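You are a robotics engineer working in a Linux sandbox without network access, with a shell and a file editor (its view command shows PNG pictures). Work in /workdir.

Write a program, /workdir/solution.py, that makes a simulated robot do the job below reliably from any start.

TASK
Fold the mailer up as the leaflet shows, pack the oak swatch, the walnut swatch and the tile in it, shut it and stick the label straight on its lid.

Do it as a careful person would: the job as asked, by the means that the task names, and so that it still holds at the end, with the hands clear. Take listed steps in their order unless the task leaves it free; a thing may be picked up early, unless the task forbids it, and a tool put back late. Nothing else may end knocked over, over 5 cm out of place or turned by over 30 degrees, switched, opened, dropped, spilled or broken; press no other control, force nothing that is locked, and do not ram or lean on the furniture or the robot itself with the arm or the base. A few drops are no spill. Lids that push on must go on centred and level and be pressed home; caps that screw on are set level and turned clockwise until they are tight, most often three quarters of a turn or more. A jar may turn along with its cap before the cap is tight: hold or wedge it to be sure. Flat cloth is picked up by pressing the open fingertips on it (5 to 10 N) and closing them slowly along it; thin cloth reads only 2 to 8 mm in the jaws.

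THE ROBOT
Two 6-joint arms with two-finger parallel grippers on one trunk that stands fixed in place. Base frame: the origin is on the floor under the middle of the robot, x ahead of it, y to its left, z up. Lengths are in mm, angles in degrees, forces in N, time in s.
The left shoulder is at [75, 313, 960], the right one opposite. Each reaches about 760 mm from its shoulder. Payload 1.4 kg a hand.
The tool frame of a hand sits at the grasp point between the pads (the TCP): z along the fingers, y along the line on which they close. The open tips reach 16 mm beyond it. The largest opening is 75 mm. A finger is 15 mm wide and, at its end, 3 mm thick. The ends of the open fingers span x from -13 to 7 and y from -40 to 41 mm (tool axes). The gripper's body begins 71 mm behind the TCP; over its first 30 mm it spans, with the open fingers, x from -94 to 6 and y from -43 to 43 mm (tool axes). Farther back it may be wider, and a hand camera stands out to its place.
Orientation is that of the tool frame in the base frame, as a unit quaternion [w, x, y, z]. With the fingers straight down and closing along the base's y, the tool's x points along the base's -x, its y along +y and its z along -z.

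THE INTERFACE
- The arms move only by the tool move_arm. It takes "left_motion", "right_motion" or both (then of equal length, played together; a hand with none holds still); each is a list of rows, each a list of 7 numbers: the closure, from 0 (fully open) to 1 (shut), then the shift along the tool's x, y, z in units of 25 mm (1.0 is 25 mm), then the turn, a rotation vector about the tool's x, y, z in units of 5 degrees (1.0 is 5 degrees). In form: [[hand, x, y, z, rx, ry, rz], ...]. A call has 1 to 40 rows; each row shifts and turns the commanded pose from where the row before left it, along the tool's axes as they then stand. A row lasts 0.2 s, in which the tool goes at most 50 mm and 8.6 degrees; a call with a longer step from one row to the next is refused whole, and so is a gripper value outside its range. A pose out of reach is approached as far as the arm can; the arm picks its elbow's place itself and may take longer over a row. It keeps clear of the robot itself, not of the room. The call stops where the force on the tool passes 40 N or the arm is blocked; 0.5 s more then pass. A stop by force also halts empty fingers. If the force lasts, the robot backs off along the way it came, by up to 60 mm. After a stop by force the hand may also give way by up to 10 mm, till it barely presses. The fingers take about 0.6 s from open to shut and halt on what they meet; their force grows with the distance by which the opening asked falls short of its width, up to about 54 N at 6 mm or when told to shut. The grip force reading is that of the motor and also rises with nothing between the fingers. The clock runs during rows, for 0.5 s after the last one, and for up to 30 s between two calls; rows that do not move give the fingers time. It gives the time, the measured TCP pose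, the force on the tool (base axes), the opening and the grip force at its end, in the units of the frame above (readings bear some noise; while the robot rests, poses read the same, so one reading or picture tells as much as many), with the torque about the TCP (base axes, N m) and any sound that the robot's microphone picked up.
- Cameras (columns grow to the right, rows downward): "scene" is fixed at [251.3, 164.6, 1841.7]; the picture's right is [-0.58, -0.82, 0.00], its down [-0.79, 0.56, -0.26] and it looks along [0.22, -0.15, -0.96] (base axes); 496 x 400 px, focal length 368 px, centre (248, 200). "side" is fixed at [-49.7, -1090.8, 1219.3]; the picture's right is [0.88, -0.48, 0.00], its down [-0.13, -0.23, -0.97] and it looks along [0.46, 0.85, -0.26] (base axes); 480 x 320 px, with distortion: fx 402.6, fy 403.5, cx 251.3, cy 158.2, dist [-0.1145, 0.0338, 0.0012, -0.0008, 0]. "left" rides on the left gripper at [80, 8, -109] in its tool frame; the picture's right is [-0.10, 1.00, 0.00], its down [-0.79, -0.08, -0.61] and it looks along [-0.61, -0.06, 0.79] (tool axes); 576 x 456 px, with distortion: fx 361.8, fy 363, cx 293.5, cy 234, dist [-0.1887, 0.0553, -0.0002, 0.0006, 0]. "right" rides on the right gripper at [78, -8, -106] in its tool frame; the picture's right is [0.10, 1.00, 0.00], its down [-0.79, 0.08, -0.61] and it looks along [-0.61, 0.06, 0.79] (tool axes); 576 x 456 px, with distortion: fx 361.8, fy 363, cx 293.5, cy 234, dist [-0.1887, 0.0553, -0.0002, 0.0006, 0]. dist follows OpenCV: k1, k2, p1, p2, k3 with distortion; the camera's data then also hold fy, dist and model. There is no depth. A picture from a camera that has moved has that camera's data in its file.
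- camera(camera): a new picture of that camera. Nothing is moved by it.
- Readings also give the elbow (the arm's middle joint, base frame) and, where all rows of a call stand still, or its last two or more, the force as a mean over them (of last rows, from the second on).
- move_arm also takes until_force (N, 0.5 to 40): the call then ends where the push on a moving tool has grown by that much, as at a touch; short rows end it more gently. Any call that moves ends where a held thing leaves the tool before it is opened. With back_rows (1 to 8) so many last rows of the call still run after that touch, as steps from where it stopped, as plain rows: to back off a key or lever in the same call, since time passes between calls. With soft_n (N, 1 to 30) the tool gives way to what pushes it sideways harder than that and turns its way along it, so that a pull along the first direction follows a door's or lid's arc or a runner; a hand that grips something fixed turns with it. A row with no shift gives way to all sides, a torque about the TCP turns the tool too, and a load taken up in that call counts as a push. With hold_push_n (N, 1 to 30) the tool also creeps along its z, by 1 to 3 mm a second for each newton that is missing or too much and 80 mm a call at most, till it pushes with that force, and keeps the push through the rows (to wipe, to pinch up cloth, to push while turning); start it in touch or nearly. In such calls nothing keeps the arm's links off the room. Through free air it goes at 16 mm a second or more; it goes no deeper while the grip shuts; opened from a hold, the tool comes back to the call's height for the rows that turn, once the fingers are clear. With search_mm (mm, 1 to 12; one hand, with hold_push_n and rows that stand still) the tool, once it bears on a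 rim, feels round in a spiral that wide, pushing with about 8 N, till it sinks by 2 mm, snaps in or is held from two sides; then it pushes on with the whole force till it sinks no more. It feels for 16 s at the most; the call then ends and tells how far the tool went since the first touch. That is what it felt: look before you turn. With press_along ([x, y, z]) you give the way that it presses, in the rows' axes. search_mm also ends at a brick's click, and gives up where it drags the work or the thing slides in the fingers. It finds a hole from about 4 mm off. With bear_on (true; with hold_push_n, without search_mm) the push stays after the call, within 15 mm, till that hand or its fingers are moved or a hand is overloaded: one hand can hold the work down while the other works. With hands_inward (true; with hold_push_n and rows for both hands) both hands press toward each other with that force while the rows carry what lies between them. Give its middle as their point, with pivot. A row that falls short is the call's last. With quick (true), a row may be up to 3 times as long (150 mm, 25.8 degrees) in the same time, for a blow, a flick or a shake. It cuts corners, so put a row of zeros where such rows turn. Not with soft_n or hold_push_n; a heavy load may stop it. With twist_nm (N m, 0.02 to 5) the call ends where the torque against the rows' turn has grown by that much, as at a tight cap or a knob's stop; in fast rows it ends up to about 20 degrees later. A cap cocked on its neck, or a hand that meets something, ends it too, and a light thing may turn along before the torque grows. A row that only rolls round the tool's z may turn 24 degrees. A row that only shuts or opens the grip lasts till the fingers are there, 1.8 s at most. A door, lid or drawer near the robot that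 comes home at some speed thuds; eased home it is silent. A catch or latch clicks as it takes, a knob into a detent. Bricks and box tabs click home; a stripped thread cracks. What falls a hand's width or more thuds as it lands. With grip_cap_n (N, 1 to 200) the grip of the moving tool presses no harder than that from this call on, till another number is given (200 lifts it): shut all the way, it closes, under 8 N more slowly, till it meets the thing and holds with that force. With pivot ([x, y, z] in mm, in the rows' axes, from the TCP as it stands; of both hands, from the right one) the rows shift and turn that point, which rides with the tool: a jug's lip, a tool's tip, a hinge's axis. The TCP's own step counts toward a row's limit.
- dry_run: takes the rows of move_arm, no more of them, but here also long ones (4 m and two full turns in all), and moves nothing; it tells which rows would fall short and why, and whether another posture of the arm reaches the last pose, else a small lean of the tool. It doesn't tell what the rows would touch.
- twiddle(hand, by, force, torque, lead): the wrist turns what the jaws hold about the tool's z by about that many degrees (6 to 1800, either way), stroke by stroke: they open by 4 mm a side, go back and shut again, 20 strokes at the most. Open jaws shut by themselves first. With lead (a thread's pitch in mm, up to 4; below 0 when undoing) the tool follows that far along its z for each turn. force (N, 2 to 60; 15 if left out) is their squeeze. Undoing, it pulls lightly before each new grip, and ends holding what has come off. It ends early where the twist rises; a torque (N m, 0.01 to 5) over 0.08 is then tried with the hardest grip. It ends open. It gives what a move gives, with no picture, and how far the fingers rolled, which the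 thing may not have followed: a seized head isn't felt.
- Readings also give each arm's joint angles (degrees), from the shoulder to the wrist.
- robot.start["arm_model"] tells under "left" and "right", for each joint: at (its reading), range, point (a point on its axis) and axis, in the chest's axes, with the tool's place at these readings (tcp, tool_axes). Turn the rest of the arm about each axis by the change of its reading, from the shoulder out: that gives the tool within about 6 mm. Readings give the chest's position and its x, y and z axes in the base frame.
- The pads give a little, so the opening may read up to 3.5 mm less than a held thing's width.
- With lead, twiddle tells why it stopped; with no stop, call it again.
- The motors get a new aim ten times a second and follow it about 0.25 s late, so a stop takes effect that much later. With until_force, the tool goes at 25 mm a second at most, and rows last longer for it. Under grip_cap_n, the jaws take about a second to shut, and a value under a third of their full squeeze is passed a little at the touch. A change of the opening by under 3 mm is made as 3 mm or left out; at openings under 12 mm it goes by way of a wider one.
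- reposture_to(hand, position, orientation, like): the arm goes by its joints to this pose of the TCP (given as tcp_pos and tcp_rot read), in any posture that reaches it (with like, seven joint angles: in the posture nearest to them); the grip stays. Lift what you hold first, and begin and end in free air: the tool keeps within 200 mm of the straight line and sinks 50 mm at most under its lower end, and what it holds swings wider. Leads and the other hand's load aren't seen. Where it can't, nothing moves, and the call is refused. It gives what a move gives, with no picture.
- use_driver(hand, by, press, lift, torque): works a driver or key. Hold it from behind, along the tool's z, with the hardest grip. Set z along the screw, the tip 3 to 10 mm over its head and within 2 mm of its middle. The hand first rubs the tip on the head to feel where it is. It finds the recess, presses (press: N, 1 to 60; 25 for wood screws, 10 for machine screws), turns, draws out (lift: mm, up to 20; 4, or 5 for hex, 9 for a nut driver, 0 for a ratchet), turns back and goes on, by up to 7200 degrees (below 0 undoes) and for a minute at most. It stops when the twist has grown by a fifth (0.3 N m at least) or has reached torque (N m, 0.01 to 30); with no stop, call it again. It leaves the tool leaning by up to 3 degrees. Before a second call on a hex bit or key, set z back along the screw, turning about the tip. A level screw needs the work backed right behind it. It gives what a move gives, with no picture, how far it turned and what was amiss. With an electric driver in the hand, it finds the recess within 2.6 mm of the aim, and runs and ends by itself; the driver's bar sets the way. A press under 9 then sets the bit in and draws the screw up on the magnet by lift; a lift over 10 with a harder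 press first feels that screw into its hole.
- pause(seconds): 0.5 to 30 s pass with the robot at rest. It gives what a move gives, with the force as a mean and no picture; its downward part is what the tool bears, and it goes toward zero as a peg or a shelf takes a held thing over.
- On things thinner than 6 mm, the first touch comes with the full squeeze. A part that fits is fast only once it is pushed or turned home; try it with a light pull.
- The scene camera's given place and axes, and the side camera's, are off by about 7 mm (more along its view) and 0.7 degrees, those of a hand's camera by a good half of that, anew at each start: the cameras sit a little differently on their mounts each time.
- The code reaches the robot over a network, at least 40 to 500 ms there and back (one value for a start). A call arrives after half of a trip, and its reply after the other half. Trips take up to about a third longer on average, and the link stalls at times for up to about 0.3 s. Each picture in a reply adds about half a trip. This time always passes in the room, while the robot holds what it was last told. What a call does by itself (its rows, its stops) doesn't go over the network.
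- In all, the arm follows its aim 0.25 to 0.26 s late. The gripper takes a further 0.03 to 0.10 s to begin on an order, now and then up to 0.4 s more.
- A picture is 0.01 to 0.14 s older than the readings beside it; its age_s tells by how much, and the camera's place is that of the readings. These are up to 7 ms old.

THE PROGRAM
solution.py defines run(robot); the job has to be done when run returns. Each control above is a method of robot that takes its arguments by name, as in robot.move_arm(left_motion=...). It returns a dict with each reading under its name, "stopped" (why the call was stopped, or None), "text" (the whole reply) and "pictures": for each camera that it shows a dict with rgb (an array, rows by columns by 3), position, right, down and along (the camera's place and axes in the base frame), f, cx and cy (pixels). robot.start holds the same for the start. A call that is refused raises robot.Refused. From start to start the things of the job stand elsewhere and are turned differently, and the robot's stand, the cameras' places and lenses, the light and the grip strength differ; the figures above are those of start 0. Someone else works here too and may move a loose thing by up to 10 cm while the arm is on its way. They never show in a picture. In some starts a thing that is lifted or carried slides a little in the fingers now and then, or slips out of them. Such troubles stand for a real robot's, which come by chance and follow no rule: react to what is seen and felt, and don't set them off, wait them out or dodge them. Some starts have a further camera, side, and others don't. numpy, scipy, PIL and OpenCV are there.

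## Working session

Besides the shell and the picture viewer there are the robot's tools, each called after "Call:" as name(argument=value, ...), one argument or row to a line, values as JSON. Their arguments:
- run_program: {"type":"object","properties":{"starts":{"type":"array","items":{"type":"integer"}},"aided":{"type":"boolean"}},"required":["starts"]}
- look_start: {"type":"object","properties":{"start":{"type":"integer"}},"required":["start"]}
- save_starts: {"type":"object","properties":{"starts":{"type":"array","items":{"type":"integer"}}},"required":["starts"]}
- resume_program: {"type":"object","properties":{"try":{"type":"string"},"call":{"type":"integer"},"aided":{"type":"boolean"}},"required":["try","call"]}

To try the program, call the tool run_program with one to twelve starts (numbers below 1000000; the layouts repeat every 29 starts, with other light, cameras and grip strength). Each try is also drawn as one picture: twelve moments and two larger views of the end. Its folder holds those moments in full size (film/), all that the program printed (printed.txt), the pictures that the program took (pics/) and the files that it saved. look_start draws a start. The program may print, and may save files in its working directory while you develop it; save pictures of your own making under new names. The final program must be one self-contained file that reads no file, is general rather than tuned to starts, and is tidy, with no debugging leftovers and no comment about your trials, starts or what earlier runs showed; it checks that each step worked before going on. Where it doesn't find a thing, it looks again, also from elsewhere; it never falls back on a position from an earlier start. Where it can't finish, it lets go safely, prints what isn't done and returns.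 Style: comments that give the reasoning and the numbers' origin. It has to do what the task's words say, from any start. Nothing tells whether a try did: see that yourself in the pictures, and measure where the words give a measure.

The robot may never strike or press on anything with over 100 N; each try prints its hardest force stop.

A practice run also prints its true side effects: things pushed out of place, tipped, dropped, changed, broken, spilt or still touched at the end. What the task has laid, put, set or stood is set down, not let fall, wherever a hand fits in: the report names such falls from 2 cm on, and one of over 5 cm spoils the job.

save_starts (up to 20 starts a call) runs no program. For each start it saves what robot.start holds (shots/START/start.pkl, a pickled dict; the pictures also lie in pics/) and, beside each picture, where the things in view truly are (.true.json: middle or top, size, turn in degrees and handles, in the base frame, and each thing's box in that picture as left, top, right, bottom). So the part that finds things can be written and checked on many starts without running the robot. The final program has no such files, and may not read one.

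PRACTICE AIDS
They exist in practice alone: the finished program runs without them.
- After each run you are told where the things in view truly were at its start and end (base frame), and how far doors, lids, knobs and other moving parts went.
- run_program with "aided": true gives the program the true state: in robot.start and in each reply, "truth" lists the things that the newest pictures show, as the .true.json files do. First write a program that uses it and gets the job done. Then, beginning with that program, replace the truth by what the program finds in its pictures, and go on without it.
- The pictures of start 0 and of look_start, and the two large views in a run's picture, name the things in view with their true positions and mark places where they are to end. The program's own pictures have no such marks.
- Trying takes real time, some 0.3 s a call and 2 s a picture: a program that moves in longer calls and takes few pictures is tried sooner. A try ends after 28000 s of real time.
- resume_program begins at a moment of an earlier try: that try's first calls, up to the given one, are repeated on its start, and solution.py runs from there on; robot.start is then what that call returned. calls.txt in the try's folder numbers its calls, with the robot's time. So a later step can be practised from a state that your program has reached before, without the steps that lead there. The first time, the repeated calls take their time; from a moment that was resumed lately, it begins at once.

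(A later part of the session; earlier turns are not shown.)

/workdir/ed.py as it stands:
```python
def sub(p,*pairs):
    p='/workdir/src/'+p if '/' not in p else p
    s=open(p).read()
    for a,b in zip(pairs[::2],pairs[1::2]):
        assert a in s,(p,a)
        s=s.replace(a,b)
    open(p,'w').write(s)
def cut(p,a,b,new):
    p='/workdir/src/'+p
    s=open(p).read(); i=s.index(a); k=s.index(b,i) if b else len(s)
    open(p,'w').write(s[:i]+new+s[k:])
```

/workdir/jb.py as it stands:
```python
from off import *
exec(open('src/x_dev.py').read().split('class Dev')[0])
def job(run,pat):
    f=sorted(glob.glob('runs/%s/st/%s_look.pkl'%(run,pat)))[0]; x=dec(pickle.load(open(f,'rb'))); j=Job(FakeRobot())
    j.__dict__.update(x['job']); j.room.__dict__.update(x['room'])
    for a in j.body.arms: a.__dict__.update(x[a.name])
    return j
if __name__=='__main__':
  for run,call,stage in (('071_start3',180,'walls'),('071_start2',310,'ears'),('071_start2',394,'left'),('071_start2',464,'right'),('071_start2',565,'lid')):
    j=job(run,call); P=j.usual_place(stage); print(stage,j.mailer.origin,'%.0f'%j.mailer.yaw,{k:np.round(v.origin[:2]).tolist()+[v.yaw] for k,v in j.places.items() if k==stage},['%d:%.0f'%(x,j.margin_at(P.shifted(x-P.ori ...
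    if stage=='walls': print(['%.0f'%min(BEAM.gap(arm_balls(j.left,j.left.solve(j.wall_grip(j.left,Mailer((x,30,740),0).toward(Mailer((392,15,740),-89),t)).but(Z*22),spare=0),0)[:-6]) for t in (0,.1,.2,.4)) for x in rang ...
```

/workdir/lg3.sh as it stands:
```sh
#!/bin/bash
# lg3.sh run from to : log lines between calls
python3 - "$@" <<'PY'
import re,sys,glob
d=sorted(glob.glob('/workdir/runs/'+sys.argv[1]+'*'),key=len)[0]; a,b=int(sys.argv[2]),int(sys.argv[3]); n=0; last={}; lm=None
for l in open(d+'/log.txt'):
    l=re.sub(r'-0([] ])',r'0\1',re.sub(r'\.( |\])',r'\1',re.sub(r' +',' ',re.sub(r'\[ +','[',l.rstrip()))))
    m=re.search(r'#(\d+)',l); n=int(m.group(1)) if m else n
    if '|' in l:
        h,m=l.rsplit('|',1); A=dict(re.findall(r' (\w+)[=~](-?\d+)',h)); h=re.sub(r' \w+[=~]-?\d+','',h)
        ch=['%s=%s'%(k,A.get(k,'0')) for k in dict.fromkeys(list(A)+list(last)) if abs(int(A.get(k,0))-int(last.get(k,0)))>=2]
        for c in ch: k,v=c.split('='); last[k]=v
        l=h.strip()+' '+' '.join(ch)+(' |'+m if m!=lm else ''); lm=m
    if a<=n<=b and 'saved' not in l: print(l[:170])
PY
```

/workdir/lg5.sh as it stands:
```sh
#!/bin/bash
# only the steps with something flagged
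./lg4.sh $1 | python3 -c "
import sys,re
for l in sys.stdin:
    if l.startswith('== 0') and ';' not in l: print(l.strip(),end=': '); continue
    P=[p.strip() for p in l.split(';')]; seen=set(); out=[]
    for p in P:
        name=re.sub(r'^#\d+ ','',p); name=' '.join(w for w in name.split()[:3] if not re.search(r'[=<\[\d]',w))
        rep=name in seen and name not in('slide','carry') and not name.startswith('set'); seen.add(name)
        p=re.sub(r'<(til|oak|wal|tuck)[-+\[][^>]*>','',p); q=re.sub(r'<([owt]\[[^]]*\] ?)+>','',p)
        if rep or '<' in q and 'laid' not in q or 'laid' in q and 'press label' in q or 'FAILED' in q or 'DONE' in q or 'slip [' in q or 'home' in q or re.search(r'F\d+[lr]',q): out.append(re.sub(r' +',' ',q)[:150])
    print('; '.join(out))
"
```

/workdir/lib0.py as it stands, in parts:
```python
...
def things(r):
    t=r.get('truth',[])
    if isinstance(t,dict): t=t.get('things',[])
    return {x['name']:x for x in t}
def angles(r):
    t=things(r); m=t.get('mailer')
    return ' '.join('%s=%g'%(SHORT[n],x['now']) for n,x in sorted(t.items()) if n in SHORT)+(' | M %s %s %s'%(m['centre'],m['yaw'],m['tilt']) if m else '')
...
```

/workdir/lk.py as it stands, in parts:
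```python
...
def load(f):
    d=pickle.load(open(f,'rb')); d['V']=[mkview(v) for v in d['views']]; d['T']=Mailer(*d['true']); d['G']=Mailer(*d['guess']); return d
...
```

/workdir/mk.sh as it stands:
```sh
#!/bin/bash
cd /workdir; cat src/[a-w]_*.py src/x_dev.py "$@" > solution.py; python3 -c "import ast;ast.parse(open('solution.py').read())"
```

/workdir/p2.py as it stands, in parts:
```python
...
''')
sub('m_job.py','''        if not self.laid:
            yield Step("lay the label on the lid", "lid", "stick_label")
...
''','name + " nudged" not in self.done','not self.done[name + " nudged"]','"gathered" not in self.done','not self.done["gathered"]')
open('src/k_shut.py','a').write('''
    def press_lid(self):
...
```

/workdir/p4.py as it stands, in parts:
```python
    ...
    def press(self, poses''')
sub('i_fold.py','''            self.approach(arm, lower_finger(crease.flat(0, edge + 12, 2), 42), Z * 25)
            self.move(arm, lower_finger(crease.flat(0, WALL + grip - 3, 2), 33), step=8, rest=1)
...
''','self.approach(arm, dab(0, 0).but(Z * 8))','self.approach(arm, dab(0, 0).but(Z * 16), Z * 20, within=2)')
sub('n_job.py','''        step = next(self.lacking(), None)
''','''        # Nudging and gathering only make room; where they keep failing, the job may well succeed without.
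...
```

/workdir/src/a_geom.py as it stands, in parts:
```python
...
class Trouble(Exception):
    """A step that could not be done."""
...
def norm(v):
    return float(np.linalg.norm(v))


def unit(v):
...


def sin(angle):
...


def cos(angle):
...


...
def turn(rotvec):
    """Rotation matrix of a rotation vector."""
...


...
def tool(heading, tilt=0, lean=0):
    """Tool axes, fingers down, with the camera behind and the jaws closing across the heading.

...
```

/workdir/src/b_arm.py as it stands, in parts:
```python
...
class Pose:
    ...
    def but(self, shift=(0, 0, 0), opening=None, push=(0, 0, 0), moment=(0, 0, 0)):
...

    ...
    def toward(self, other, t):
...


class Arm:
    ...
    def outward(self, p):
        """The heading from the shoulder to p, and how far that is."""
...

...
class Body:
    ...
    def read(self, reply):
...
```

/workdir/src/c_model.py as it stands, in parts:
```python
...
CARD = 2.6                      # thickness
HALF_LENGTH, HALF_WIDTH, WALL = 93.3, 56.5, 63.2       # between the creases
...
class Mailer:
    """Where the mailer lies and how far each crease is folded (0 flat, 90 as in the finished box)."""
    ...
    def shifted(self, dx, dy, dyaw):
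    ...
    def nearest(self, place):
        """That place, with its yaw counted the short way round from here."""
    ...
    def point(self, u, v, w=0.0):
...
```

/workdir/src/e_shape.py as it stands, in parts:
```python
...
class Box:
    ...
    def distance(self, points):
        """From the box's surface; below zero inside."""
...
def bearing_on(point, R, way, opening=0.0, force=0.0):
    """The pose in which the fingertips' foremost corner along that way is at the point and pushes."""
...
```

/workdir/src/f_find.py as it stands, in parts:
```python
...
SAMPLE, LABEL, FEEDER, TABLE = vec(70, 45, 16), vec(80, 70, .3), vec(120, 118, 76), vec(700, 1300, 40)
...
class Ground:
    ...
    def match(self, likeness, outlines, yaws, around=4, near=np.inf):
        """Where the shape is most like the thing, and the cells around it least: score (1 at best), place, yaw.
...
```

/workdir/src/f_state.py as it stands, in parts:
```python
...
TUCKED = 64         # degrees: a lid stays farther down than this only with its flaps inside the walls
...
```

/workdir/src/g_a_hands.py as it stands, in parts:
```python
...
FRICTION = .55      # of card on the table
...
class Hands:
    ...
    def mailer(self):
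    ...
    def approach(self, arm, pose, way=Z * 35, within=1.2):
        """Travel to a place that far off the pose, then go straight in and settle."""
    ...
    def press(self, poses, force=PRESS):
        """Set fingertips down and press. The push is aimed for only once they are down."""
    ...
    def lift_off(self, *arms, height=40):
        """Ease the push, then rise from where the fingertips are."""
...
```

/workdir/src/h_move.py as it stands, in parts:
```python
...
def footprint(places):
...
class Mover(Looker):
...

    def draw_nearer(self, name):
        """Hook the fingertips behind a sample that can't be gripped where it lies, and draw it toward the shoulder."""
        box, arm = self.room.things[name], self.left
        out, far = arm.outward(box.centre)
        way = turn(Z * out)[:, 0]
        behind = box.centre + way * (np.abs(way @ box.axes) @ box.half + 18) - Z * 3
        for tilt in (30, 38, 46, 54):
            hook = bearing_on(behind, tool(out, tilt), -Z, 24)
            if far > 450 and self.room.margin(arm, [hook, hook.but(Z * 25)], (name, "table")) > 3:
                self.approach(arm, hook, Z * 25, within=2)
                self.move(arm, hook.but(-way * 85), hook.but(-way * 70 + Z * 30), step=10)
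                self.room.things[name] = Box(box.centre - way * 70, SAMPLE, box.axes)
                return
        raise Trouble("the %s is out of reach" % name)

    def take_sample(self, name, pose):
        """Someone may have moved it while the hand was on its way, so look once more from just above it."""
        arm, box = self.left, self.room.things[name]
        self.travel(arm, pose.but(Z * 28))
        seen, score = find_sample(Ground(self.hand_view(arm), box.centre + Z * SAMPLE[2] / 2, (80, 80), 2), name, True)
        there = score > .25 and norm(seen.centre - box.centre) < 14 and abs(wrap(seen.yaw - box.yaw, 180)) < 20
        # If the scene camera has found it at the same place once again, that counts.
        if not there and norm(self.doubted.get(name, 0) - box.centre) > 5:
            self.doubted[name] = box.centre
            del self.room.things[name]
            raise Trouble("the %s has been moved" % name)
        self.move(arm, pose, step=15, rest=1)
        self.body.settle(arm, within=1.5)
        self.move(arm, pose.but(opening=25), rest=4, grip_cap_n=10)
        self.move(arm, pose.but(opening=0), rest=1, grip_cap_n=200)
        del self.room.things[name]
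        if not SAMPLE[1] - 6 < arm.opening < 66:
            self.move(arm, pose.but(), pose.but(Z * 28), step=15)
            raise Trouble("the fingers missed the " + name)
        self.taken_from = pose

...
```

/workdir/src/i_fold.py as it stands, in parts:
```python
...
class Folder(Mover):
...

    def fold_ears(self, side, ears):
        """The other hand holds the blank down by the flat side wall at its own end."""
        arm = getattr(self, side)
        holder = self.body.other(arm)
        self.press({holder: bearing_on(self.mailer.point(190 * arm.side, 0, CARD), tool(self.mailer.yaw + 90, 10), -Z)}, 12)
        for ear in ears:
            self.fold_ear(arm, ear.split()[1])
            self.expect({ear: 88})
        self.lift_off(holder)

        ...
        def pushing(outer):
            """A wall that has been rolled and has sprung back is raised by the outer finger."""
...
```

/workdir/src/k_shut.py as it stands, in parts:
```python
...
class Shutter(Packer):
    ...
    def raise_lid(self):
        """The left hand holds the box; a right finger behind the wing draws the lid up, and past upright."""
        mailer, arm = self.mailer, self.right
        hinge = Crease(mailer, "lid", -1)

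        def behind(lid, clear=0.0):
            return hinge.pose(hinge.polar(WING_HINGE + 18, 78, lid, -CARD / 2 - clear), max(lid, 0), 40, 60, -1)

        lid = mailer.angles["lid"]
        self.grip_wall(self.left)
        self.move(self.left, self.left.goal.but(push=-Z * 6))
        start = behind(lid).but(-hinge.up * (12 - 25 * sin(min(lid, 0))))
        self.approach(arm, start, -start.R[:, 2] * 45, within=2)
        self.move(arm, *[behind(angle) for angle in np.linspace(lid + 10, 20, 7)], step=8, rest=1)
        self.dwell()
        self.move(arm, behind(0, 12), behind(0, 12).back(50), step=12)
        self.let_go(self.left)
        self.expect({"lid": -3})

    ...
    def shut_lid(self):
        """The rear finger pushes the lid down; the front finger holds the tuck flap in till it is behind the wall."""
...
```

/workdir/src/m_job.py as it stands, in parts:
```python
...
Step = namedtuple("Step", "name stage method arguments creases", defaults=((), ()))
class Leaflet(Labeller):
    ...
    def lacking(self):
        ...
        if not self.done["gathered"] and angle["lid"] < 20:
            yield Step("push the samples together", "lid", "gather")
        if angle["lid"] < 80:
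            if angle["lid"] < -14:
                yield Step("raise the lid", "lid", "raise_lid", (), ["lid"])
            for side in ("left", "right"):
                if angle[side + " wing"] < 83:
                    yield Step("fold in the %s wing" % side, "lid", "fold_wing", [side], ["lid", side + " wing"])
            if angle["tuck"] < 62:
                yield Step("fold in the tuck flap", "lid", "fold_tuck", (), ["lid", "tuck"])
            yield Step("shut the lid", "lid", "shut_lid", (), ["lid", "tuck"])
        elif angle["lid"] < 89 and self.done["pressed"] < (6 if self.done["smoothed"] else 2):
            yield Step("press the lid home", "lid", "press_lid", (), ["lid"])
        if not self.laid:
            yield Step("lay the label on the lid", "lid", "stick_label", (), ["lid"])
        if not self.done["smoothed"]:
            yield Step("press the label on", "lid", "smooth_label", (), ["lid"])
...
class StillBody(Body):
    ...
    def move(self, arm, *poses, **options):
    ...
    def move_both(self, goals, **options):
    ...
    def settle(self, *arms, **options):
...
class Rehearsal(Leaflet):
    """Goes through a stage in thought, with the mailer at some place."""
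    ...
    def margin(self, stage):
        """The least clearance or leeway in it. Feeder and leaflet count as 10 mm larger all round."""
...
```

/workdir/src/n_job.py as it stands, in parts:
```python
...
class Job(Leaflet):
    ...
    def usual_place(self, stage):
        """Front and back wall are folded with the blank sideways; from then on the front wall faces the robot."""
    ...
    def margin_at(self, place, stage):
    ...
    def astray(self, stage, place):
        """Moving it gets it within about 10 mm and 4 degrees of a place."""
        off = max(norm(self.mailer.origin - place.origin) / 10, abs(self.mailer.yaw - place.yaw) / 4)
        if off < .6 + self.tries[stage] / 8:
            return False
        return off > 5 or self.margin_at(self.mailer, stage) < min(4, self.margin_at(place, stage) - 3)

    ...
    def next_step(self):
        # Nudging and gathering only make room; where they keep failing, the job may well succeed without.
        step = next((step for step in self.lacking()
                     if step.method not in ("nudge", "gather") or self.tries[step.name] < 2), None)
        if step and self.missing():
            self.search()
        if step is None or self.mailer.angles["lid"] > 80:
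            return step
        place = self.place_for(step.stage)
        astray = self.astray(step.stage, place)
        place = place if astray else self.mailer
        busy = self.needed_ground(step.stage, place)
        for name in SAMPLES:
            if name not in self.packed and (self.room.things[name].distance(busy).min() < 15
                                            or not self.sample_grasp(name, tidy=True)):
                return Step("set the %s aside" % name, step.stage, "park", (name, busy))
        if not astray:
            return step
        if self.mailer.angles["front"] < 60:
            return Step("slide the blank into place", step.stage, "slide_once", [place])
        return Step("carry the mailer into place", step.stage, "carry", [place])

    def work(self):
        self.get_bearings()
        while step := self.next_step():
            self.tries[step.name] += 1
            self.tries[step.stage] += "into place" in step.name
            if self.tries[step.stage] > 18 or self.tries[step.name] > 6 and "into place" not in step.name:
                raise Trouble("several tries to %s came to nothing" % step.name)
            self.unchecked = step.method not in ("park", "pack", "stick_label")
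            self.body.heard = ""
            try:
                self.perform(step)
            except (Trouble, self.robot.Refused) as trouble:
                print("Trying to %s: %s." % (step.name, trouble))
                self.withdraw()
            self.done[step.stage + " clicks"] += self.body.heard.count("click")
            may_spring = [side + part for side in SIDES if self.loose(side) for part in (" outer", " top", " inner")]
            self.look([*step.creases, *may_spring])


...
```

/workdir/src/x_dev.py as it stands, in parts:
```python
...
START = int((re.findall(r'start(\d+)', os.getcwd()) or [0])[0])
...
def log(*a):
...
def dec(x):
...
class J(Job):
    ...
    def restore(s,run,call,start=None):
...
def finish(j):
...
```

```bash
cd /workdir && python3 - <<'EOF'
from ed import *
cut('h_move.py','    def draw_nearer(self, name):','    def take_sample(','''    def draw_out(self, name):
        """Press on a sample that can't be gripped where it lies, and draw it into the open and within reach."""
        room, arm, box = self.room, self.left, self.room.things[name]
        others, card = [each for key, each in room.things.items() if key != name], footprint([self.mailer])

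        def worth(way):
            path = box.centre + np.outer((.5, 1), way)
            clear = min([75, np.linalg.norm(path[:, None] - card, axis=2).min(), -(room.table.half - np.abs(
                path - room.table.centre))[:, :2].max()] + [each.distance(path).min() for each in others])
            return clear - abs(arm.outward(path[-1])[1] - 450) / 3

        way = max((80 * turn(Z * heading)[:, 0] for heading in range(0, 360, 15)), key=worth)
        out = arm.outward(box.centre)[0]
        for nearer, tilt in product((0, 13), (20, 30, 38, 46, 52)):
            pose = bearing_on(box.centre + turn(Z * out) @ (-nearer, 0, SAMPLE[2] / 2), tool(out, tilt), -Z)
            path = [pose.but(way * t, push=12 * (FRICTION * unit(way) - Z)) for t in (0, .5, 1)]
            if room.margin(arm, [pose.but(Z * 35), *path], (name, "table")) > 3:
                self.press({arm: pose}, 12)
                self.move(arm, *path, step=10, rest=2)
                self.lift_off(arm)
                room.things[name] = Box(box.centre + way, SAMPLE, box.axes)
                return
        raise Trouble("the %s is out of reach" % name)

''')
sub('h_move.py','''            clear = min([75, np.linalg.norm(path[:, None] - card, axis=2).min(), -(room.table.half - np.abs(
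                path - room.table.centre))[:, :2].max()] + [each.distance(path).min() for each in others])
''','''            inside = (room.table.half - np.abs(path - room.table.centre))[:, :2].min()
            clear = min([75, inside, np.linalg.norm(path[:, None] - card, axis=2).min()]
                        + [each.distance(path).min() for each in others])
''')
import glob
for f in glob.glob('src/*.py'):
    s=open(f).read()
    if 'draw_nearer' in s: open(f,'w').write(s.replace('draw_nearer','draw_out')); print(f)
sub('k_shut.py','''        lid = mailer.angles["lid"]
        self.approach(arm, pushing(lid - 6, force=0, radius=92 - lid * .3), Z * 45, within=2)
        if lid < TUCKED:
            self.move(arm, *[pushing(angle, radius=92 - angle * .3) for angle in np.linspace(min(lid + 15, 48), 48, 5)],
                      step=8, rest=1)
''','''        def lowering(lid, force=1.2):
            """High on the lid and leaning back, till the tuck flap's edge has passed under the front fingertip."""
            return pushing(lid, np.interp(lid, (34, 48), (-8, 0)), force=force, radius=np.interp(lid, (34, 48), (94, 78)))

        lid = mailer.angles["lid"]
        self.approach(arm, lowering(lid - 6, 0), Z * 45, within=2)
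        if lid < TUCKED:
            self.move(arm, *[lowering(angle) for angle in np.linspace(min(lid + 12, 48), 48, 7)], step=8, rest=1)
''')
sub('i_fold.py','''    def fold_ears(self, side, ears):''','''    def shove(self, goal):
        """Where the lid's flaps hang over the front wall, both hands slide the box between their fingertips."""
        start = self.mailer

        def flanking(arm, mailer, force):
            R, inward = tool(mailer.yaw + 90 - 90 * arm.side, 40), mailer.axes[:, 0] * arm.side
            return bearing_on(mailer.point(-(HALF_LENGTH + CARD / 2) * arm.side, -10, 22), R, inward, 50, force)

        for arm in self.body.arms:
            self.approach(arm, flanking(arm, start, 0).but(start.axes[:, 0] * -12 * arm.side), Z * 40, within=2)
        way = [(start, 0), *[(start.toward(goal, t), 4) for t in np.linspace(0, 1, 5)]]
        self.body.move_both({arm: [flanking(arm, *each) for each in way] for arm in self.body.arms}, step=8, rest=1)
        self.body.settle(*self.body.arms, within=3, rounds=2, only=[goal.axes[:, 1]])
        self.room.mailer = start.toward(goal, 1)
        for arm in self.body.arms:
            arm.trim = np.zeros(6)
        self.body.move_both({arm: [flanking(arm, goal, 0).but(goal.axes @ (-20 * arm.side, 0, up)) for up in (0, 50)]
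                             for arm in self.body.arms}, step=10)

    def fold_ears(self, side, ears):''')
sub('n_job.py','''        return Step("carry the mailer into place", step.stage, "carry", [place])
''','''        if max(self.mailer.angles["left wing"], self.mailer.angles["lid"] + 25) > 45:
            return Step("push the mailer into place", step.stage, "shove", [place])
        return Step("carry the mailer into place", step.stage, "carry", [place])
''','''        if off < .6 + self.tries[stage] / 8:
''','''        if off < .6 + self.tries[stage] / 8 or self.tries[stage] > 18:
''','''            if self.tries[step.stage] > 18 or self.tries[step.name] > 6 and "into place" not in step.name:
''','''            if self.tries[step.name] > 6 and "into place" not in step.name:
''')
sub('m_job.py','angle["tuck"] < 62','angle["tuck"] < 68')
EOF
grep -n "def but" -A8 src/b_arm.py
cat > t1.py <<'EOF'
from jb import *
j=job('082_start59','798'); j.done=Counter(j.done); P=j.usual_place('lid')
for x in (376,388,400,412,424):
    print(x,'%.1f'%j.margin_at(Mailer((x,15,P.origin[2]),P.yaw),'lid'),end='; ')
j=job('082_start59','828'); j.done=Counter(j.done)
for dx,dy,dyaw in ((0,0,0),(-30,0,0),(120,0,0),(40,90,20),(40,-90,-20)):
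    r=Rehearsal(j,j.mailer.shifted(dx,dy,dyaw)); r.body.things=r.room.things|{'table':r.room.table}
    try: r.shove(r.mailer.nearest(P)); print('%.1f'%r.body.least)
    except Trouble as e: print(e)
EOF
python3 t1.py
```

```text
src/h_move.py
26:    def but(self, shift=(0, 0, 0), opening=None, push=(0, 0, 0), moment=(0, 0, 0)):
27-        return Pose(self.p + shift, self.R, self.opening if opening is None else opening, push, moment)
28-
29-    def back(self, distance, opening=None):
30-        return self.but(-distance * self.R[:, 2], opening)
31-
32-    def swung(self, centre, turned):
33-        """This pose turned about a point by a rotation vector."""
34-        R = turn(turned)
376 14.2; 388 14.4; 400 4.7; 412 -inf; 424 -inf; 12.2
12.2
12.2
12.2
12.2
```

```bash
cd /workdir && cat > t2.py <<'EOF'
from jb import *
j=job('082_start59','798'); j.done=Counter(j.done); P=j.usual_place('lid')
for x in (388,394,400,406,412,418):
    r=Rehearsal(j,Mailer((x,15,P.origin[2]),P.yaw)); r.body.things={}
    try: r.shut_lid(); print(x,'%.1f'%r.body.least,end='; ')
    except Trouble as e: print(x,e,end='; ')
EOF
python3 t2.py; echo; cp src/k_shut.py /tmp/k.py; cp bak_1120/k_shut.py src/; python3 t2.py; cp /tmp/k.py src/k_shut.py; cat off.py | head -20
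```

```text
388 14.4; 394 10.0; 400 4.7; 406 out of reach; 412 out of reach; 418 out of reach; 
388 34.0; 394 31.5; 400 29.0; 406 26.2; 412 23.2; 418 20.0; import glob,pickle,json,time,os,re,sys
exec(''.join(open(f).read() for f in sorted(glob.glob('/workdir/src/[a-w]_*.py'))))
np.set_printoptions(precision=1,suppress=True,linewidth=200)
class FakeRobot:
    def __init__(s,n=0): s.start=pickle.load(open('/workdir/shots/%d/start.pkl'%n,'rb'))
def world(F=(425,70,-90),angles=None,edge=353):
    j=Hands(FakeRobot()); r=j.room; r.table=Box((edge+350,-15,720),(700,1300,40)); r.things={'leaflet':Box((edge+600,0,900),(300,520,320))}
    r.mailer=Mailer((F[0],F[1],740),F[2],angles or {'front':88,'back':82,'lid':-42,'tuck':5})
    return j
def put(arm,pose):
    arm.q=arm.solve(pose,-5); arm.opening=pose.opening; arm.goal=pose; arm.aim=arm.chain(arm.q)[:2]
def why(room,arm,pose,boxes,beside=None):
    q=arm.solve(pose,0)
    if q is None: return 'X'
    B=arm_balls(arm,q,pose.opening)
    d={k:b.gap(B) for k,b in boxes.items()}|{'other':ball_gap(B,room.other_balls(arm,beside)),'lee':4*arm.leeway(q),'elbow':q[2]-ELBOW_BENT,'beam':BEAM.gap(B[:-6])+15}
    k=min(d,key=d.get); return '%.0f%s'%(d[k],'' if d[k]>12 else ':'+k.replace('right ','').replace('left ',''))
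```

```bash
cd /workdir && python3 - <<'EOF'
from ed import *
sub('k_shut.py','''            """High on the lid and leaning back, till the tuck flap's edge has passed under the front fingertip."""
            return pushing(lid, np.interp(lid, (34, 48), (-8, 0)), force=force, radius=np.interp(lid, (34, 48), (94, 78)))
''','''            """High on the lid until the tuck flap's edge, which would jam on the front pad, has passed under it."""
            return pushing(lid, force=force, radius=np.interp(lid, (36, 48), (96, 78)))
''')
EOF
python3 t2.py; cat > e44.py <<'EOF'
def run(robot):
    j=J(robot).restore('082',{59:828,34:67}[START])
    finish(j)
EOF
./mk.sh e44.py
```

```text
388 33.1; 394 30.7; 400 28.0; 406 25.2; 412 22.2; 418 18.8; 
```

Call:
resume_program(
  try="082_start59",
  call=828,
  aided=true,
)

```text
start 59: the program ran to its end; ended at 1827 s after 125 calls; force stops 0; side effects: none; picture: runs/084_start59/film.png
truly, at the start (base frame, mm): mailer middle [424.0, -99.0, 741.0], turned -68.0 degrees; oak swatch middle [461.0, 358.0, 748.0], turned -6.0 degrees; mailer inside top [427.0, -98.0, 743.0], turned -68.0 degrees; walnut swatch middle [573.0, 182.0, 748.0], turned -166.0 degrees; tile middle [471.0, 241.0, 748.0], turned 11.0 degrees; label middle [449.0, -402.0, 815.0], turned -83.0 degrees; label feeder middle [496.0, -396.0, 777.0], turned -83.0 degrees; mailer right front ear middle [387.0, -238.0, 741.0], turned to -0.0 degrees (shut 90.0, open 0.0); mailer right inner wall middle [498.0, -278.0, 741.0], turned to 0.0 degrees (shut 90.0, open 0.0); mailer right wall top middle [485.0, -247.0, 741.0], turned to 0.0 degrees (shut 90.0, open 0.0); mailer right outer wall middle [471.0, -215.0, 741.0],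 turned to -0.0 degrees (shut 90.0, open 0.0); mailer front wall middle [343.0, -133.0, 741.0], turned to 0.0 degrees (shut 90.0, open 0.0)
truly, at the end (base frame, mm): mailer middle [364.0, 10.0, 741.0], turned -86.0 degrees; walnut swatch middle [375.0, -32.0, 751.0], turned 179.0 degrees; label middle [449.0, -402.0, 815.0], turned -83.0 degrees; mailer left wall top middle [358.0, 100.0, 805.0], turned to 83.9 degrees (shut 90.0, open 0.0); mailer left lid wing middle [354.0, 90.0, 798.0], turned to 92.9 degrees (shut 90.0, open 0.0); mailer right wall top middle [371.0, -80.0, 805.0], turned to 83.0 degrees (shut 90.0, open 0.0); mailer left outer wall middle [358.0, 103.0, 773.0], turned to 89.6 degrees (shut 90.0, open 0.0); mailer left inner wall middle [358.0, 96.0, 774.0], turned to 95.4 degrees (shut 90.0, open 0.0); mailer right lid wing middle [366.0, -71.0, 798.0], turned to 92.9 degrees (shut 90.0, open 0.0); mailer right outer wall middle [371.0, -84.0, 773.0], turned to 89.6 degrees (shut 90.0, open 0.0); label feeder middle [496.0, -396.0, 777.0], turned -83.0 degrees; mailer right inner wall middle [371.0, -77.0, 774.0], turned to 96.3 degrees (shut 90.0, open 0.0); mailer lid middle [367.0, 10.0, 820.0], turned to 72.5 degrees (shut 90.0, open 0.0); mailer tuck flap middle [313.0, 6.0, 808.0], turned to 102.2 degrees (shut 90.0, open 0.0); mailer front wall middle [308.0, 6.0, 773.0], turned to 89.3 degrees (shut 90.0, open 0.0); mailer back wall middle [420.0, 14.0, 773.0], turned to 91.0 degrees (shut 90.0, open 0.0)
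truly, parts that move: mailer right front ear turns from 90 (shut) to 0 (open) degrees: -0 at the start, -0 to 89.5 on the way, 89.5 at the end; mailer right inner wall turns from 90 (shut) to 0 (open) degrees: 0 at the start, 0 to 96.3 on the way, 96.3 at the end; mailer right wall top turns from 90 (shut) to 0 (open) degrees: 0 at the start, 0 to 83 on the way, 83 at the end; mailer right outer wall turns from 90 (shut) to 0 (open) degrees: -0 at the start, -0 to 90.3 on the way, 89.6 at the end; mailer front wall turns from 90 (shut) to 0 (open) degrees: 0 at the start, 0 to 90.1 on the way, 89.3 at the end; mailer tuck flap turns from 90 (shut) to 0 (open) degrees: 80 at the start, 79.7 to 162.4 on the way, 102.2 at the end; mailer lid turns from 90 (shut) to 0 (open) degrees: -7.6 at the start, -7.6 to 91.5 on the way, 72.5 at the end; mailer left lid wing turns from 90 (shut) to 0 (open) degrees: 94.3 at the start, 92.9 to 120.4 on the way, 92.9 at the end
```

Call:
resume_program(
  try="082_start34",
  call=67,
  aided=true,
)

```text
start 34: the program ran to its end; ended at 1956 s after 809 calls; force stops 0; side effects: none; picture: runs/085_start34/film.png
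truly, at the start (base frame, mm): mailer middle [451.0, 137.0, 741.0], turned -77.0 degrees; oak swatch middle [485.0, 422.0, 748.0], turned 10.0 degrees; mailer inside top [455.0, 138.0, 743.0], turned -77.0 degrees; walnut swatch middle [492.0, 577.0, 748.0], turned -60.0 degrees; tile middle [644.0, 392.0, 748.0], turned -66.0 degrees; label middle [578.0, -208.0, 815.0], turned -95.0 degrees; mailer right front ear middle [393.0, 5.0, 741.0], turned to -0.0 degrees (shut 90.0, open 0.0); mailer front wall middle [365.0, 117.0, 741.0], turned to -0.0 degrees (shut 90.0, open 0.0); mailer right outer wall middle [479.0, 15.0, 741.0], turned to -0.0 degrees (shut 90.0, open 0.0); mailer right wall top middle [487.0, -19.0, 741.0], turned to 0.0 degrees (shut 90.0, open 0.0); mailer right inner wall middle [495.0, -52.0, 741.0], turned to 0.0 degrees (shut 90.0, open 0.0); mailer left front ear middle [340.0, 229.0, 741.0], turned to -0.0 degrees (shut 90.0, open 0.0); mailer right back ear middle [561.0, 45.0, 741.0], turned to 0.0 degrees (shut 90.0, open 0.0); mailer left outer wall middle [422.0, 258.0, 741.0], turned to -0.0 degrees (shut 90.0, open 0.0); mailer back wall middle [536.0, 157.0, 741.0], turned to -0.0 degrees (shut 90.0, open 0.0); mailer left wall top middle [414.0, 292.0, 741.0], turned to 0.0 degrees (shut 90.0, open 0.0)
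truly, at the end (base frame, mm): mailer middle [398.0, 12.0, 741.0], turned -84.0 degrees; oak swatch middle [396.0, 65.0, 751.0], turned 2.0 degrees; mailer inside top [402.0, 13.0, 743.0], turned -84.0 degrees; tile middle [399.0, 20.0, 751.0], turned 2.0 degrees; label middle [398.0, -7.0, 805.0], turned -84.0 degrees; mailer left wall top middle [388.0, 102.0, 805.0], turned to 84.2 degrees (shut 90.0, open 0.0); mailer right wall top middle [408.0, -77.0, 805.0], turned to 89.6 degrees (shut 90.0, open 0.0); mailer left outer wall middle [388.0, 105.0, 773.0], turned to 89.6 degrees (shut 90.0, open 0.0); mailer left front ear middle [357.0, 99.0, 772.0], turned to 89.5 degrees (shut 90.0, open 0.0); mailer left lid wing middle [390.0, 93.0, 780.0], turned to 92.8 degrees (shut 90.0, open 0.0); mailer left inner wall middle [389.0, 98.0, 774.0], turned to 95.1 degrees (shut 90.0, open 0.0); mailer right front ear middle [376.0, -81.0, 772.0], turned to 89.5 degrees (shut 90.0, open 0.0); mailer left back ear middle [419.0, 105.0, 771.0], turned to 89.5 degrees (shut 90.0, open 0.0); mailer right outer wall middle [408.0, -81.0, 773.0], turned to 89.6 degrees (shut 90.0, open 0.0); mailer right lid wing middle [407.0, -68.0, 780.0], turned to 92.1 degrees (shut 90.0, open 0.0); mailer right inner wall middle [407.0, -74.0, 774.0], turned to 89.8 degrees (shut 90.0, open 0.0)
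truly, parts that move: mailer right front ear turns from 90 (shut) to 0 (open) degrees: -0 at the start, -23.7 to 148.8 on the way, 89.5 at the end; mailer front wall turns from 90 (shut) to 0 (open) degrees: -0 at the start, -0 to 145 on the way, 89.3 at the end; mailer right outer wall turns from 90 (shut) to 0 (open) degrees: -0 at the start, -7 to 90.4 on the way, 89.6 at the end; mailer right wall top turns from 90 (shut) to 0 (open) degrees: 0 at the start, -0.4 to 99.1 on the way, 89.6 at the end; mailer right inner wall turns from 90 (shut) to 0 (open) degrees: 0 at the start, 0 to 106.4 on the way, 89.8 at the end; mailer left front ear turns from 90 (shut) to 0 (open) degrees: -0 at the start, -23.7 to 148.1 on the way, 89.5 at the end; mailer right back ear turns from 90 (shut) to 0 (open) degrees: 0 at the start, -13.1 to 148.1 on the way, 89.5 at the end; mailer left outer wall turns from 90 (shut) to 0 (open) degrees: -0 at the start, -6.1 to 90.4 on the way, 89.6 at the end
Trying to set the tile aside: the left hand was stopped: stopped in row 14 (left hand): the arm was blocked (hand on something outside); the commanded pose is now the measured one.
```

```bash
cd /workdir && ./lg3.sh 084 828 872 | grep -v settled | cut -c1-140; ./lg5.sh 084;  ./lg3.sh 085 67 76 | grep -v settled| cut -c1-140; ./lg5.sh 085
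```

```text
>> #828 push the mailer into place
#831 approach l [-112 -11 19] e[0 -1 2] F[0 1 1] o50 
#835 approach r [112 -9 18] e[0 1 2] F[-1 -1 0] o50 
#836 shove l [-104 29 17] e[3 0 1] F[-3 -2 0] o50 r [94 26 20] e[0 -3 3] F[6 -3 0] o50 Rw=118 Lw=120 | 377 8 742 y-90 t0
#838 shove l [-119 -13 65] e[1 -3 -2] F[1 0 0] o50 r [122 -11 65] e[1 -1 -2] F[0 -1 -2] o50 Rw=93 Lw=94 | 379 8 741 y-89 t0
look shove lid=-2 Rt=90 Ri=90 Lt=90 Li=90 Lw=96 | 369 12 0 y272 off [2.5 -19.4] 0.5
>> #849 shut the lid
#852 approach l [-8 32 164] e[1 -2 2] F[-1 0 0] o75 
#854 shut_lid l [-8 -37 122] e[1 1 1] F[0 1 1] o75 lid=43 | 377 8 741 y-89 t0
#856 shut_lid l [-8 -25 117] e[1 0 -2] F[-1 0 2] o52 tuck=102 | 371 8 741 y-87 t0
#857 shut_lid l [-9 -17 110] e[0 -4 -5] F[2 2 4] o21 lid=47 tuck=154 | 368 8 741 y-86 t0
#858 shut_lid l [-8 -26 87] e[1 -1 1] F[-1 -1 3] o21 lid=66
#859 shut_lid l [-7 -46 84] e[2 2 -3] F[-2 -1 2] o62 lid=72 tuck=103 | 366 9 741 y-86 t0
#860 shut_lid l [-7 -54 69] e[2 4 0] F[-1 1 5] o75 lid=89 tuck=97 | 365 9 741 y-86 t0
#861 shut_lid l [-6 -55 67] e[3 3 -1] F[0 2 10] o75 lid=92
#863 lift_off l [-8 -55 132] e[-2 0 -5] F[-1 -2 -2] o75 lid=72 tuck=102
look shut_lid tuck=104 Rt=90 Ri=90 Rw=90 Lt=90 Li=90 Lw=90 | 354 14 0 y275 off [-2 -14.5] 3.1
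== 084_start59: #874 shut lid; #895 shut lid; #914 shut lid; #932 shut lid <FAILED several tries to shut lid came to nothing>

>> #67 set the tile aside
#69 press l [-240 312 33] e[1 4 7] F[1 0 1] o0  | 451 137 741 y-77 t0
#72 press l [-243 309 22] e[-3 1 2] F[1 6 12] o0 
!! #73 stopped stopped in row 14 (left hand): the arm was blocked (hand on something outside); the commanded pose is now the measured one
#73 draw_out l [-241 235 23] e[0 0 0] F[0 1 0] o0 
!! trouble #73 the left hand was stopped: stopped in row 14 (left hand): the arm was blocked (hand on something outside); the commanded pose
#74 withdraw l [-239 228 20] e[1 -7 -3] F[0 -1 0] o25 
#75 withdraw l [-240 191 76] e[1 -11 -15] F[-1 2 -1] o25 
look park  | 445 128 0 y282 off [0.2 0.2] -0.1
== 085_start34: #67 set tile <#73 (left hand): arm was blocked (hand on something outside)>; #754 shut lid; #772 shut lid lid=93 tuck=85; == slip [-0.3 -3.3 0 ] 0.5 <laid[19 0]-0.2>; #827 press label on <laid[20 0]0.5>; == DONE
```

```bash
cd /workdir && cat > sl.py <<'EOF'
import re,sys,glob
for run in sys.argv[1:]:
  for d in sorted(glob.glob('/workdir/runs/%s_start*'%run),key=lambda s:int(s.split('start')[-1])):
    out=[]; cur=None; on=False
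    for l in open(d+'/log.txt'):
        m=re.match(r'>> #(\d+) (.*)',l)
        if m:
            on=on or 'shut the lid' in l
            if on: cur=dict(n=m.group(2).replace('the ','').split()[0]+('L' if 'label' in l else ''),t=[],l=[],x=[]); out.append(cur)
            continue
        if cur and l.startswith('#') and '|' in l:
            A=dict(re.findall(r' (\w+)[=~](-?\d+)',l)); cur['t'].append(int(A.get('tuck',0))); cur['l'].append(int(A.get('lid',0))); cur['x'].append(float(l.rsplit('|',1)[1].split()[0]))
    print(d.split('/')[-1].replace('start',''),' '.join(('%s(t%d>%d>%d l%d dx%d)'%(c['n'],c['t'][0],max(c['t']),c['t'][-1],c['l'][-1],min(c['x'])-c['x'][0]) if c['n']=='shut' else '%s%d'%(c['n'].replace('press','p').replace('layL','y'),c['l'][-1])) for c in out if c['t']))
EOF
python3 sl.py 074 075 078 082 084 085
```

```text
074_4 shut(t84>143>88 l91 dx-8) y91 pL91
074_6 shut(t82>139>88 l91 dx-9) y91 pL91
074_7 shut(t82>142>88 l91 dx-5) y91 pL91
074_8 shut(t83>142>88 l91 dx-7) y91 pL91
074_9 shut(t83>140>88 l91 dx-7) y91 pL91
074_10 shut(t83>144>88 l91 dx-7) y91 pL91
075_11 shut(t83>140>88 l91 dx-6) y91 pL86 p91
075_12 shut(t81>136>88 l91 dx-7) y91 pL91
075_13 shut(t81>138>88 l91 dx-2) y91 pL90
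075_14 shut(t82>140>88 l91 dx-7) y91 pL91
075_15 shut(t82>139>88 l91 dx-6) y91 pL91
075_16 shut(t83>144>88 l91 dx-6) y91 pL91
075_17 shut(t82>136>88 l91 dx-4) y91 pL91
075_18 shut(t84>142>88 l91 dx-9) y91 pL91
075_19 shut(t82>140>88 l91 dx-6) y91 pL91
075_20 shut(t82>82>82 l-7 dx0) shut(t82>142>88 l91 dx-8) y91 pL91
078_0 shut(t80>143>88 l91 dx-6) y91 pL91
078_21 shut(t84>137>88 l91 dx-6) y91 pL91
078_22 shut(t84>141>88 l91 dx-10) y91 pL91
078_23 shut(t81>140>88 l91 dx-10) y91 pL91
078_24 shut(t84>142>88 l91 dx-7) y91 pL91
078_25 shut(t82>138>88 l91 dx-5) y91 pL91
078_26 shut(t82>138>88 l91 dx-4) y91 pL91
078_27 shut(t82>145>88 l91 dx-11) y91 pL91
078_28 shut(t82>144>98 l79 dx-10) shut(t98>98>96 l83 dx-1) y80 p83 pL83
082_30 shut(t83>142>88 l91 dx-6) y91 pL91
082_31 shut(t83>144>88 l91 dx-7) y91 pL91
082_32 shut(t81>139>88 l91 dx-7) y91 pL91
082_34 
082_57 shut(t82>143>88 l91 dx-11) y91 pL91
082_59 shut(t80>162>97 l8 dx-41)
082_62 shut(t83>138>88 l91 dx-6) y91 pL91
082_65 shut(t84>139>88 l91 dx-4) y91 pL91
082_71 shut(t83>137>88 l91 dx-1) y91 pL91
082_75 shut(t82>143>88 l91 dx-6) y91 pL91
084_59 shut(t97>154>102 l72 dx-14) shut(t102>102>102 l72 dx-1) shut(t102>102>102 l72 dx0) shut(t102>102>102 l72 dx0) shut(t102>102>102 l72 dx-1)
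085_34 shut(t83>140>101 l75 dx-6) shut(t101>101>100 l76 dx0) shut(t100>100>89 l91 dx-1) y91 pL91
```

```bash
cd /workdir && grep -n ">> .*shut the lid" runs/085_start34/log.txt; ./lg3.sh 085 738 786 | grep -v "settled\|approach" | cut -c1-130; grep "^#75[0-9]\|^#74[0-9]" runs/085_start34/log.txt | tail -1 | cut -c1-250; python3 - <<'EOF'
import pickle,glob
for r,calls in (('085_start34',range(738,745)),('085_start34',range(757,763)),('085_start34',range(775,782))):
  for c in calls:
    for f in glob.glob('/workdir/runs/%s/st/%d.pkl'%(r,c)):
        d=pickle.load(open(f,'rb'))['dev']; a=d['ang']; print(c,[round(a[k],1) for k in('lid','tuck','left wing','right wing','front','back')],end=' ')
  print()
EOF
```

```text
388:>> #727 shut the lid
404:>> #754 shut the lid
412:>> #772 shut the lid
#738 carry_on l [-8 -31 82] e[0 -6 -4] F[0 1 3] o21 r [259 -80 243] e[1 -1 -1] F[-1 -2 -1] o75 lid=75 tuck=136 | 401 11 741 y-84 t
#738 shut_lid l [-8 -31 82] e[0 -6 -4] F[0 1 3] o21 
#739 shut_lid l [-10 -52 79] e[-2 -4 -8] F[-1 0 2] o62 lid=80 tuck=98 | 400 12 741 y-84 t0
#740 shut_lid l [-8 -57 79] e[0 1 11] F[-3 -2 11] o73  | 400 11 741 y-84 t0
#741 shut_lid l [-7 -56 80] e[1 2 12] F[-1 0 16] o73 
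#743 lift_off l [-8 -56 145] e[0 -1 -5] F[0 0 -2] o73 lid=75 tuck=101
look shut_lid Rw=90 Lt=90 Li=90 Lw=90 | 392 4 0 y276 off [0 2.2] 1.3
>> #754 shut the lid
#758 shut_lid l [-10 -57 80] e[-2 0 12] F[-1 0 11] o74 lid=81 tuck=97
#759 shut_lid l [-10 -56 80] e[-1 2 12] F[-1 -1 17] o74 
#761 lift_off l [-12 -56 146] e[-2 -1 -4] F[0 -1 -2] o75 lid=76 tuck=100
look shut_lid Rw=90 Lt=90 Li=90 Lw=90 | 391 3 0 y276 off [0.4 -0.2] 0.1
>> #772 shut the lid
#777 shut_lid l [-11 -60 67] e[-2 -2 -1] F[1 -1 4] o75 lid=92 tuck=88 Lw=93 | 399 11 741 y-84 t0
#778 shut_lid l [-10 -58 67] e[-2 0 -1] F[2 1 11] o75 
#780 lift_off l [-11 -60 134] e[-1 -2 -4] F[2 2 -2] o75 
look shut_lid tuck=85 Rw=90 Lt=90 Li=90 Lw=90 | 391 4 0 y276 off [-0.7 -0.6] 0.1
#759 shut_lid l [-10. -56.  80.] e[-1.  2. 12.] F[-1. -1. 17.] o74 F=89 B~91 RFe=90 LFe=90 RBe~90 LBe~90 Ro~90 Lo=90 Rt=90 Lt=84 Ri~90 Li=95 lid=81 tuck=97 Rw=92 Lw=96 | 400 11 741 y-84 t0
738 [75.1, 136.3, 94.7, 92.2, 90.0, 91.2] 739 [79.9, 98.2, 94.7, 92.2, 89.3, 91.2] 740 [80.5, 97.8, 94.9, 92.2, 89.3, 91.2] 741 [80.6, 97.7, 95.4, 92.2, 89.3, 91.2] 743 [75.1, 100.9, 94.8, 92.2, 89.4, 91.2] 744 [75.1, 100.9, 94.8, 92.2, 89.4, 91.2] 
757 [75.1, 100.9, 94.8, 92.2, 89.4, 90.9] 758 [80.9, 97.4, 95.0, 92.2, 89.4, 90.9] 759 [81.2, 97.2, 95.5, 92.2, 89.4, 90.9] 761 [75.8, 100.3, 94.8, 92.1, 89.4, 90.9] 762 [75.8, 100.3, 94.8, 92.1, 89.4, 90.9] 
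775 [75.8, 100.3, 94.8, 92.1, 89.4, 90.5] 776 [75.8, 100.3, 94.8, 92.1, 89.4, 90.5] 777 [91.5, 88.1, 92.9, 92.1, 89.4, 90.5] 778 [91.5, 88.1, 92.9, 92.1, 89.4, 90.5] 780 [90.9, 88.7, 92.9, 92.1, 89.4, 90.5] 781 [90.9, 88.7, 92.9, 92.1, 89.4, 90.5] 
```

```bash
cd /workdir && cat src/j_pack.py; cat > ga.py <<'EOF'
import sys,glob,pickle,numpy as np
for run in sys.argv[1:]:
  for d in sorted(glob.glob('/workdir/runs/%s_start*'%run),key=lambda s:int(s.split('start')[-1])):
    o=[]
    for pat in ('pack','gather','fold_tuck'):
        F=sorted(glob.glob(d+'/look_*_%s.pkl'%pat))
        if not F: continue
        x=pickle.load(open(F[-1],'rb')); r=x['raw']; m=r['mailer']; a=np.radians(m['yaw']); u=np.array([np.cos(a),np.sin(a)])
        e=[]
        for n in ('oak swatch','walnut swatch'):
            c=(np.array(r[n]['centre'][:2])-m['centre'][:2])@u; t=np.radians((r[n]['yaw']-m['yaw'])%180-90); e.append(np.sign(c)*(abs(c)+22.5*np.cos(t)+35*abs(np.sin(t))))
        o.append('%.0f/%.0f'%tuple(e))
    print(d.split('start')[-1],*o,end=' | ')
EOF
python3 ga.py 075 078 082 085
```

```text
# ---------------------------------------------------------------- packing

# The samples lie side by side, clear of the wings and the tuck flap. The hand is too broad to set one
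# down beside a wall, so the two light ones are set down nearer the middle and nudged outward.
PACKED_V, SET_DOWN_U, OUTERMOST_U = 5.0, 18.0, 73.5


class Packer(Folder):
    def free_side(self):
        """Where the next swatch goes (-1: left)."""
        return -np.sign(sum(box.centre[0] for box in self.packed.values()) or 1)

    def pack(self, name):
        arm, box, mailer = self.left, self.room.things[name], self.mailer
        grasp = self.sample_grasp(name, tidy=True)
        self.take_sample(name, grasp)
        held = arm.at()
        side = self.free_side() * (name != "tile")
        swivel = wrap(mailer.yaw + 180 - bearing(grasp.R[:, 1]))
        spot = vec(side * SET_DOWN_U, PACKED_V, CARD + SAMPLE[2] / 2)
        down = grasp.swung(box.centre, Z * swivel).but(mailer.point(*spot) - box.centre + Z * (held.p - grasp.p)[2], 0)
        self.move(arm, grasp.but(Z * 40, 0))
        self.check_held(name)
        self.approach(arm, down.but(Z * 85), Z * 15, within=2)
        self.check_held(name)
        # Between its neighbours there is room for the very tips only: they stay 6 mm higher.
        self.set_down(down.but(Z * 6 * (not side)), 48, 3 * abs(side))
        self.packed[name] = Box(spot, SAMPLE, turn(Z * 90))
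        self.move(arm, down.but(Z * 26, 48), step=12)
        if side:
            self.nudge(name)
        else:
            self.move(arm, arm.goal.but(Z * 85), step=20)

    def nudge(self, name):
        """Push a swatch outward with the back of the shut fingers, which is broad enough to keep it square."""
        arm, box = self.left, self.packed[name]
        side, half = np.sign(box.centre[0] or 1), np.abs(box.axes[0]) @ box.half

        def pusher(edge, w):
            """Against the swatch when its inner edge is that far out."""
            return self.mailer.pose((side * (edge - 5), np.clip(box.centre[1] - 5, -10, 5), w), -side * 4, 22)

        start, to = abs(box.centre[0]) - half, OUTERMOST_U - 2 * half
        if self.mailer.own(arm.at().p)[2] > WALL:
            self.approach(arm, pusher(start, 85), Z * 15, within=2)
        self.move(arm, pusher(start + 10, 30), pusher(start - 7, 30), pusher(start - 7, 9), step=12, rest=1)
        self.body.settle(arm, within=1.5)
        self.move(arm, pusher(to - 3, 9), step=5, rest=1)
        self.move(arm, pusher(to, 9), rest=1)
        self.body.settle(arm, within=1)
        self.move(arm, pusher(to - 15, 12), step=8)
        self.move(arm, arm.goal.but(Z * 85), step=20)
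        self.packed[name] = Box(vec(side * (to + half), *box.centre[1:]), SAMPLE, box.axes)
        self.done[name + " nudged"] += 1

    def gather(self):
        """The fingers that set the tile down spread the swatches to where the wings will come down."""
        arm = self.left
        for side in (-1, 1):
            def tips(u, w):
                """Leaning by the fingers' taper, the tips get right into the corner; there they are 6 mm thick."""
                R = tool(self.mailer.yaw + 90, 26, -28 * side)
                return bearing_on(self.mailer.point(side * u, PACKED_V, w), R, -Z)

            self.approach(arm, tips(76, 30), Z * 60, within=1.5)
            self.move(arm, tips(82, 24), rest=1)
            self.body.settle(arm, rounds=1)
            self.move(arm, tips(82, 9), step=4, rest=1)
            self.move(arm, tips(72, 9), step=4, rest=1)
            self.body.settle(arm, rounds=3)
            self.move(arm, tips(73, 30), tips(60, 95), step=15)
        self.done["gathered"] += 1
11 -71/72 -71/65 -71/66 | 12 -79/80 -76/64 -75/65 | 13 -77/81 -71/67 -72/66 | 14 -77/78 -73/65 -73/66 | 15 -81/80 -75/65 -75/65 | 16 -83/76 -71/65 -71/67 | 17 -71/77 -73/67 -73/67 | 18 -72/71 -70/68 -69/67 | 19 -77/81 -76/64 -77/64 | 20 -73/80 -74/66 -74/66 | 0 -84/80 -70/66 -71/66 | 21 -84/78 -73/64 -74/64 | 22 -75/79 -78/62 -78/63 | 23 -73/77 -73/65 -74/65 | 24 -73/73 -70/67 -71/67 | 25 -84/81 -76/64 -76/64 | 26 -78/78 -72/65 -71/66 | 27 -76/79 -75/65 -75/65 | 28 -77/77 -71/65 -73/63 | 30 -72/74 -72/64 -74/65 | 31 -77/81 -75/63 -76/65 | 32 -79/76 -72/65 -72/64 | 34 | 57 -80/78 -73/65 -74/65 | 59 -76/78 -74/67 -75/66 | 62 -70/74 -73/65 -73/66 | 65 -79/75 -73/64 -72/65 | 71 -73/78 -73/67 -74/67 | 75 -80/81 -77/63 -76/63 | 34 -74/83 -79/61 -80/61 | 
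```

```bash
cd /workdir && cat > ga2.py <<'EOF'
from jb import *
E=[]
for run in sys.argv[1:]:
  for d in sorted(glob.glob('/workdir/runs/%s_start*'%run),key=lambda s:int(s.split('start')[-1])):
        F=sorted(glob.glob(d+'/look_*_gather.pkl'))
        if not F: continue
        x=pickle.load(open(F[-1],'rb')); r=x['raw']; m=r['mailer']; a=np.radians(m['yaw']); u=np.array([np.cos(a),np.sin(a)])
        P=dec(pickle.load(open(d+'/st/%d_look.pkl'%int(F[-1].split('look_')[1].split('_')[0]),'rb')))['job']['packed']
        e=[]
        for n in ('oak swatch','walnut swatch'):
            c=(np.array(r[n]['centre'][:2])-m['centre'][:2])@u; t=np.radians((r[n]['yaw']-m['yaw'])%180-90); true=abs(c)+22.5*np.cos(t)+35*abs(np.sin(t))
            b=P[n]; e.append(abs(b.centre[0])+np.abs(b.axes[0])@b.half-true); e.append(abs(b.centre[0])-abs(c))
        E.append(e)
E=np.array(E); print(E.mean(0),E.std(0),E.min(0),E.max(0))
EOF
python3 ga2.py 075 078 082 085
```

```text
[0.8 1.3 1.  1.5] [2.  1.4 1.6 1.1] [-3.7 -1.9 -2.7 -1. ] [4.5 3.  4.1 3.9]
```

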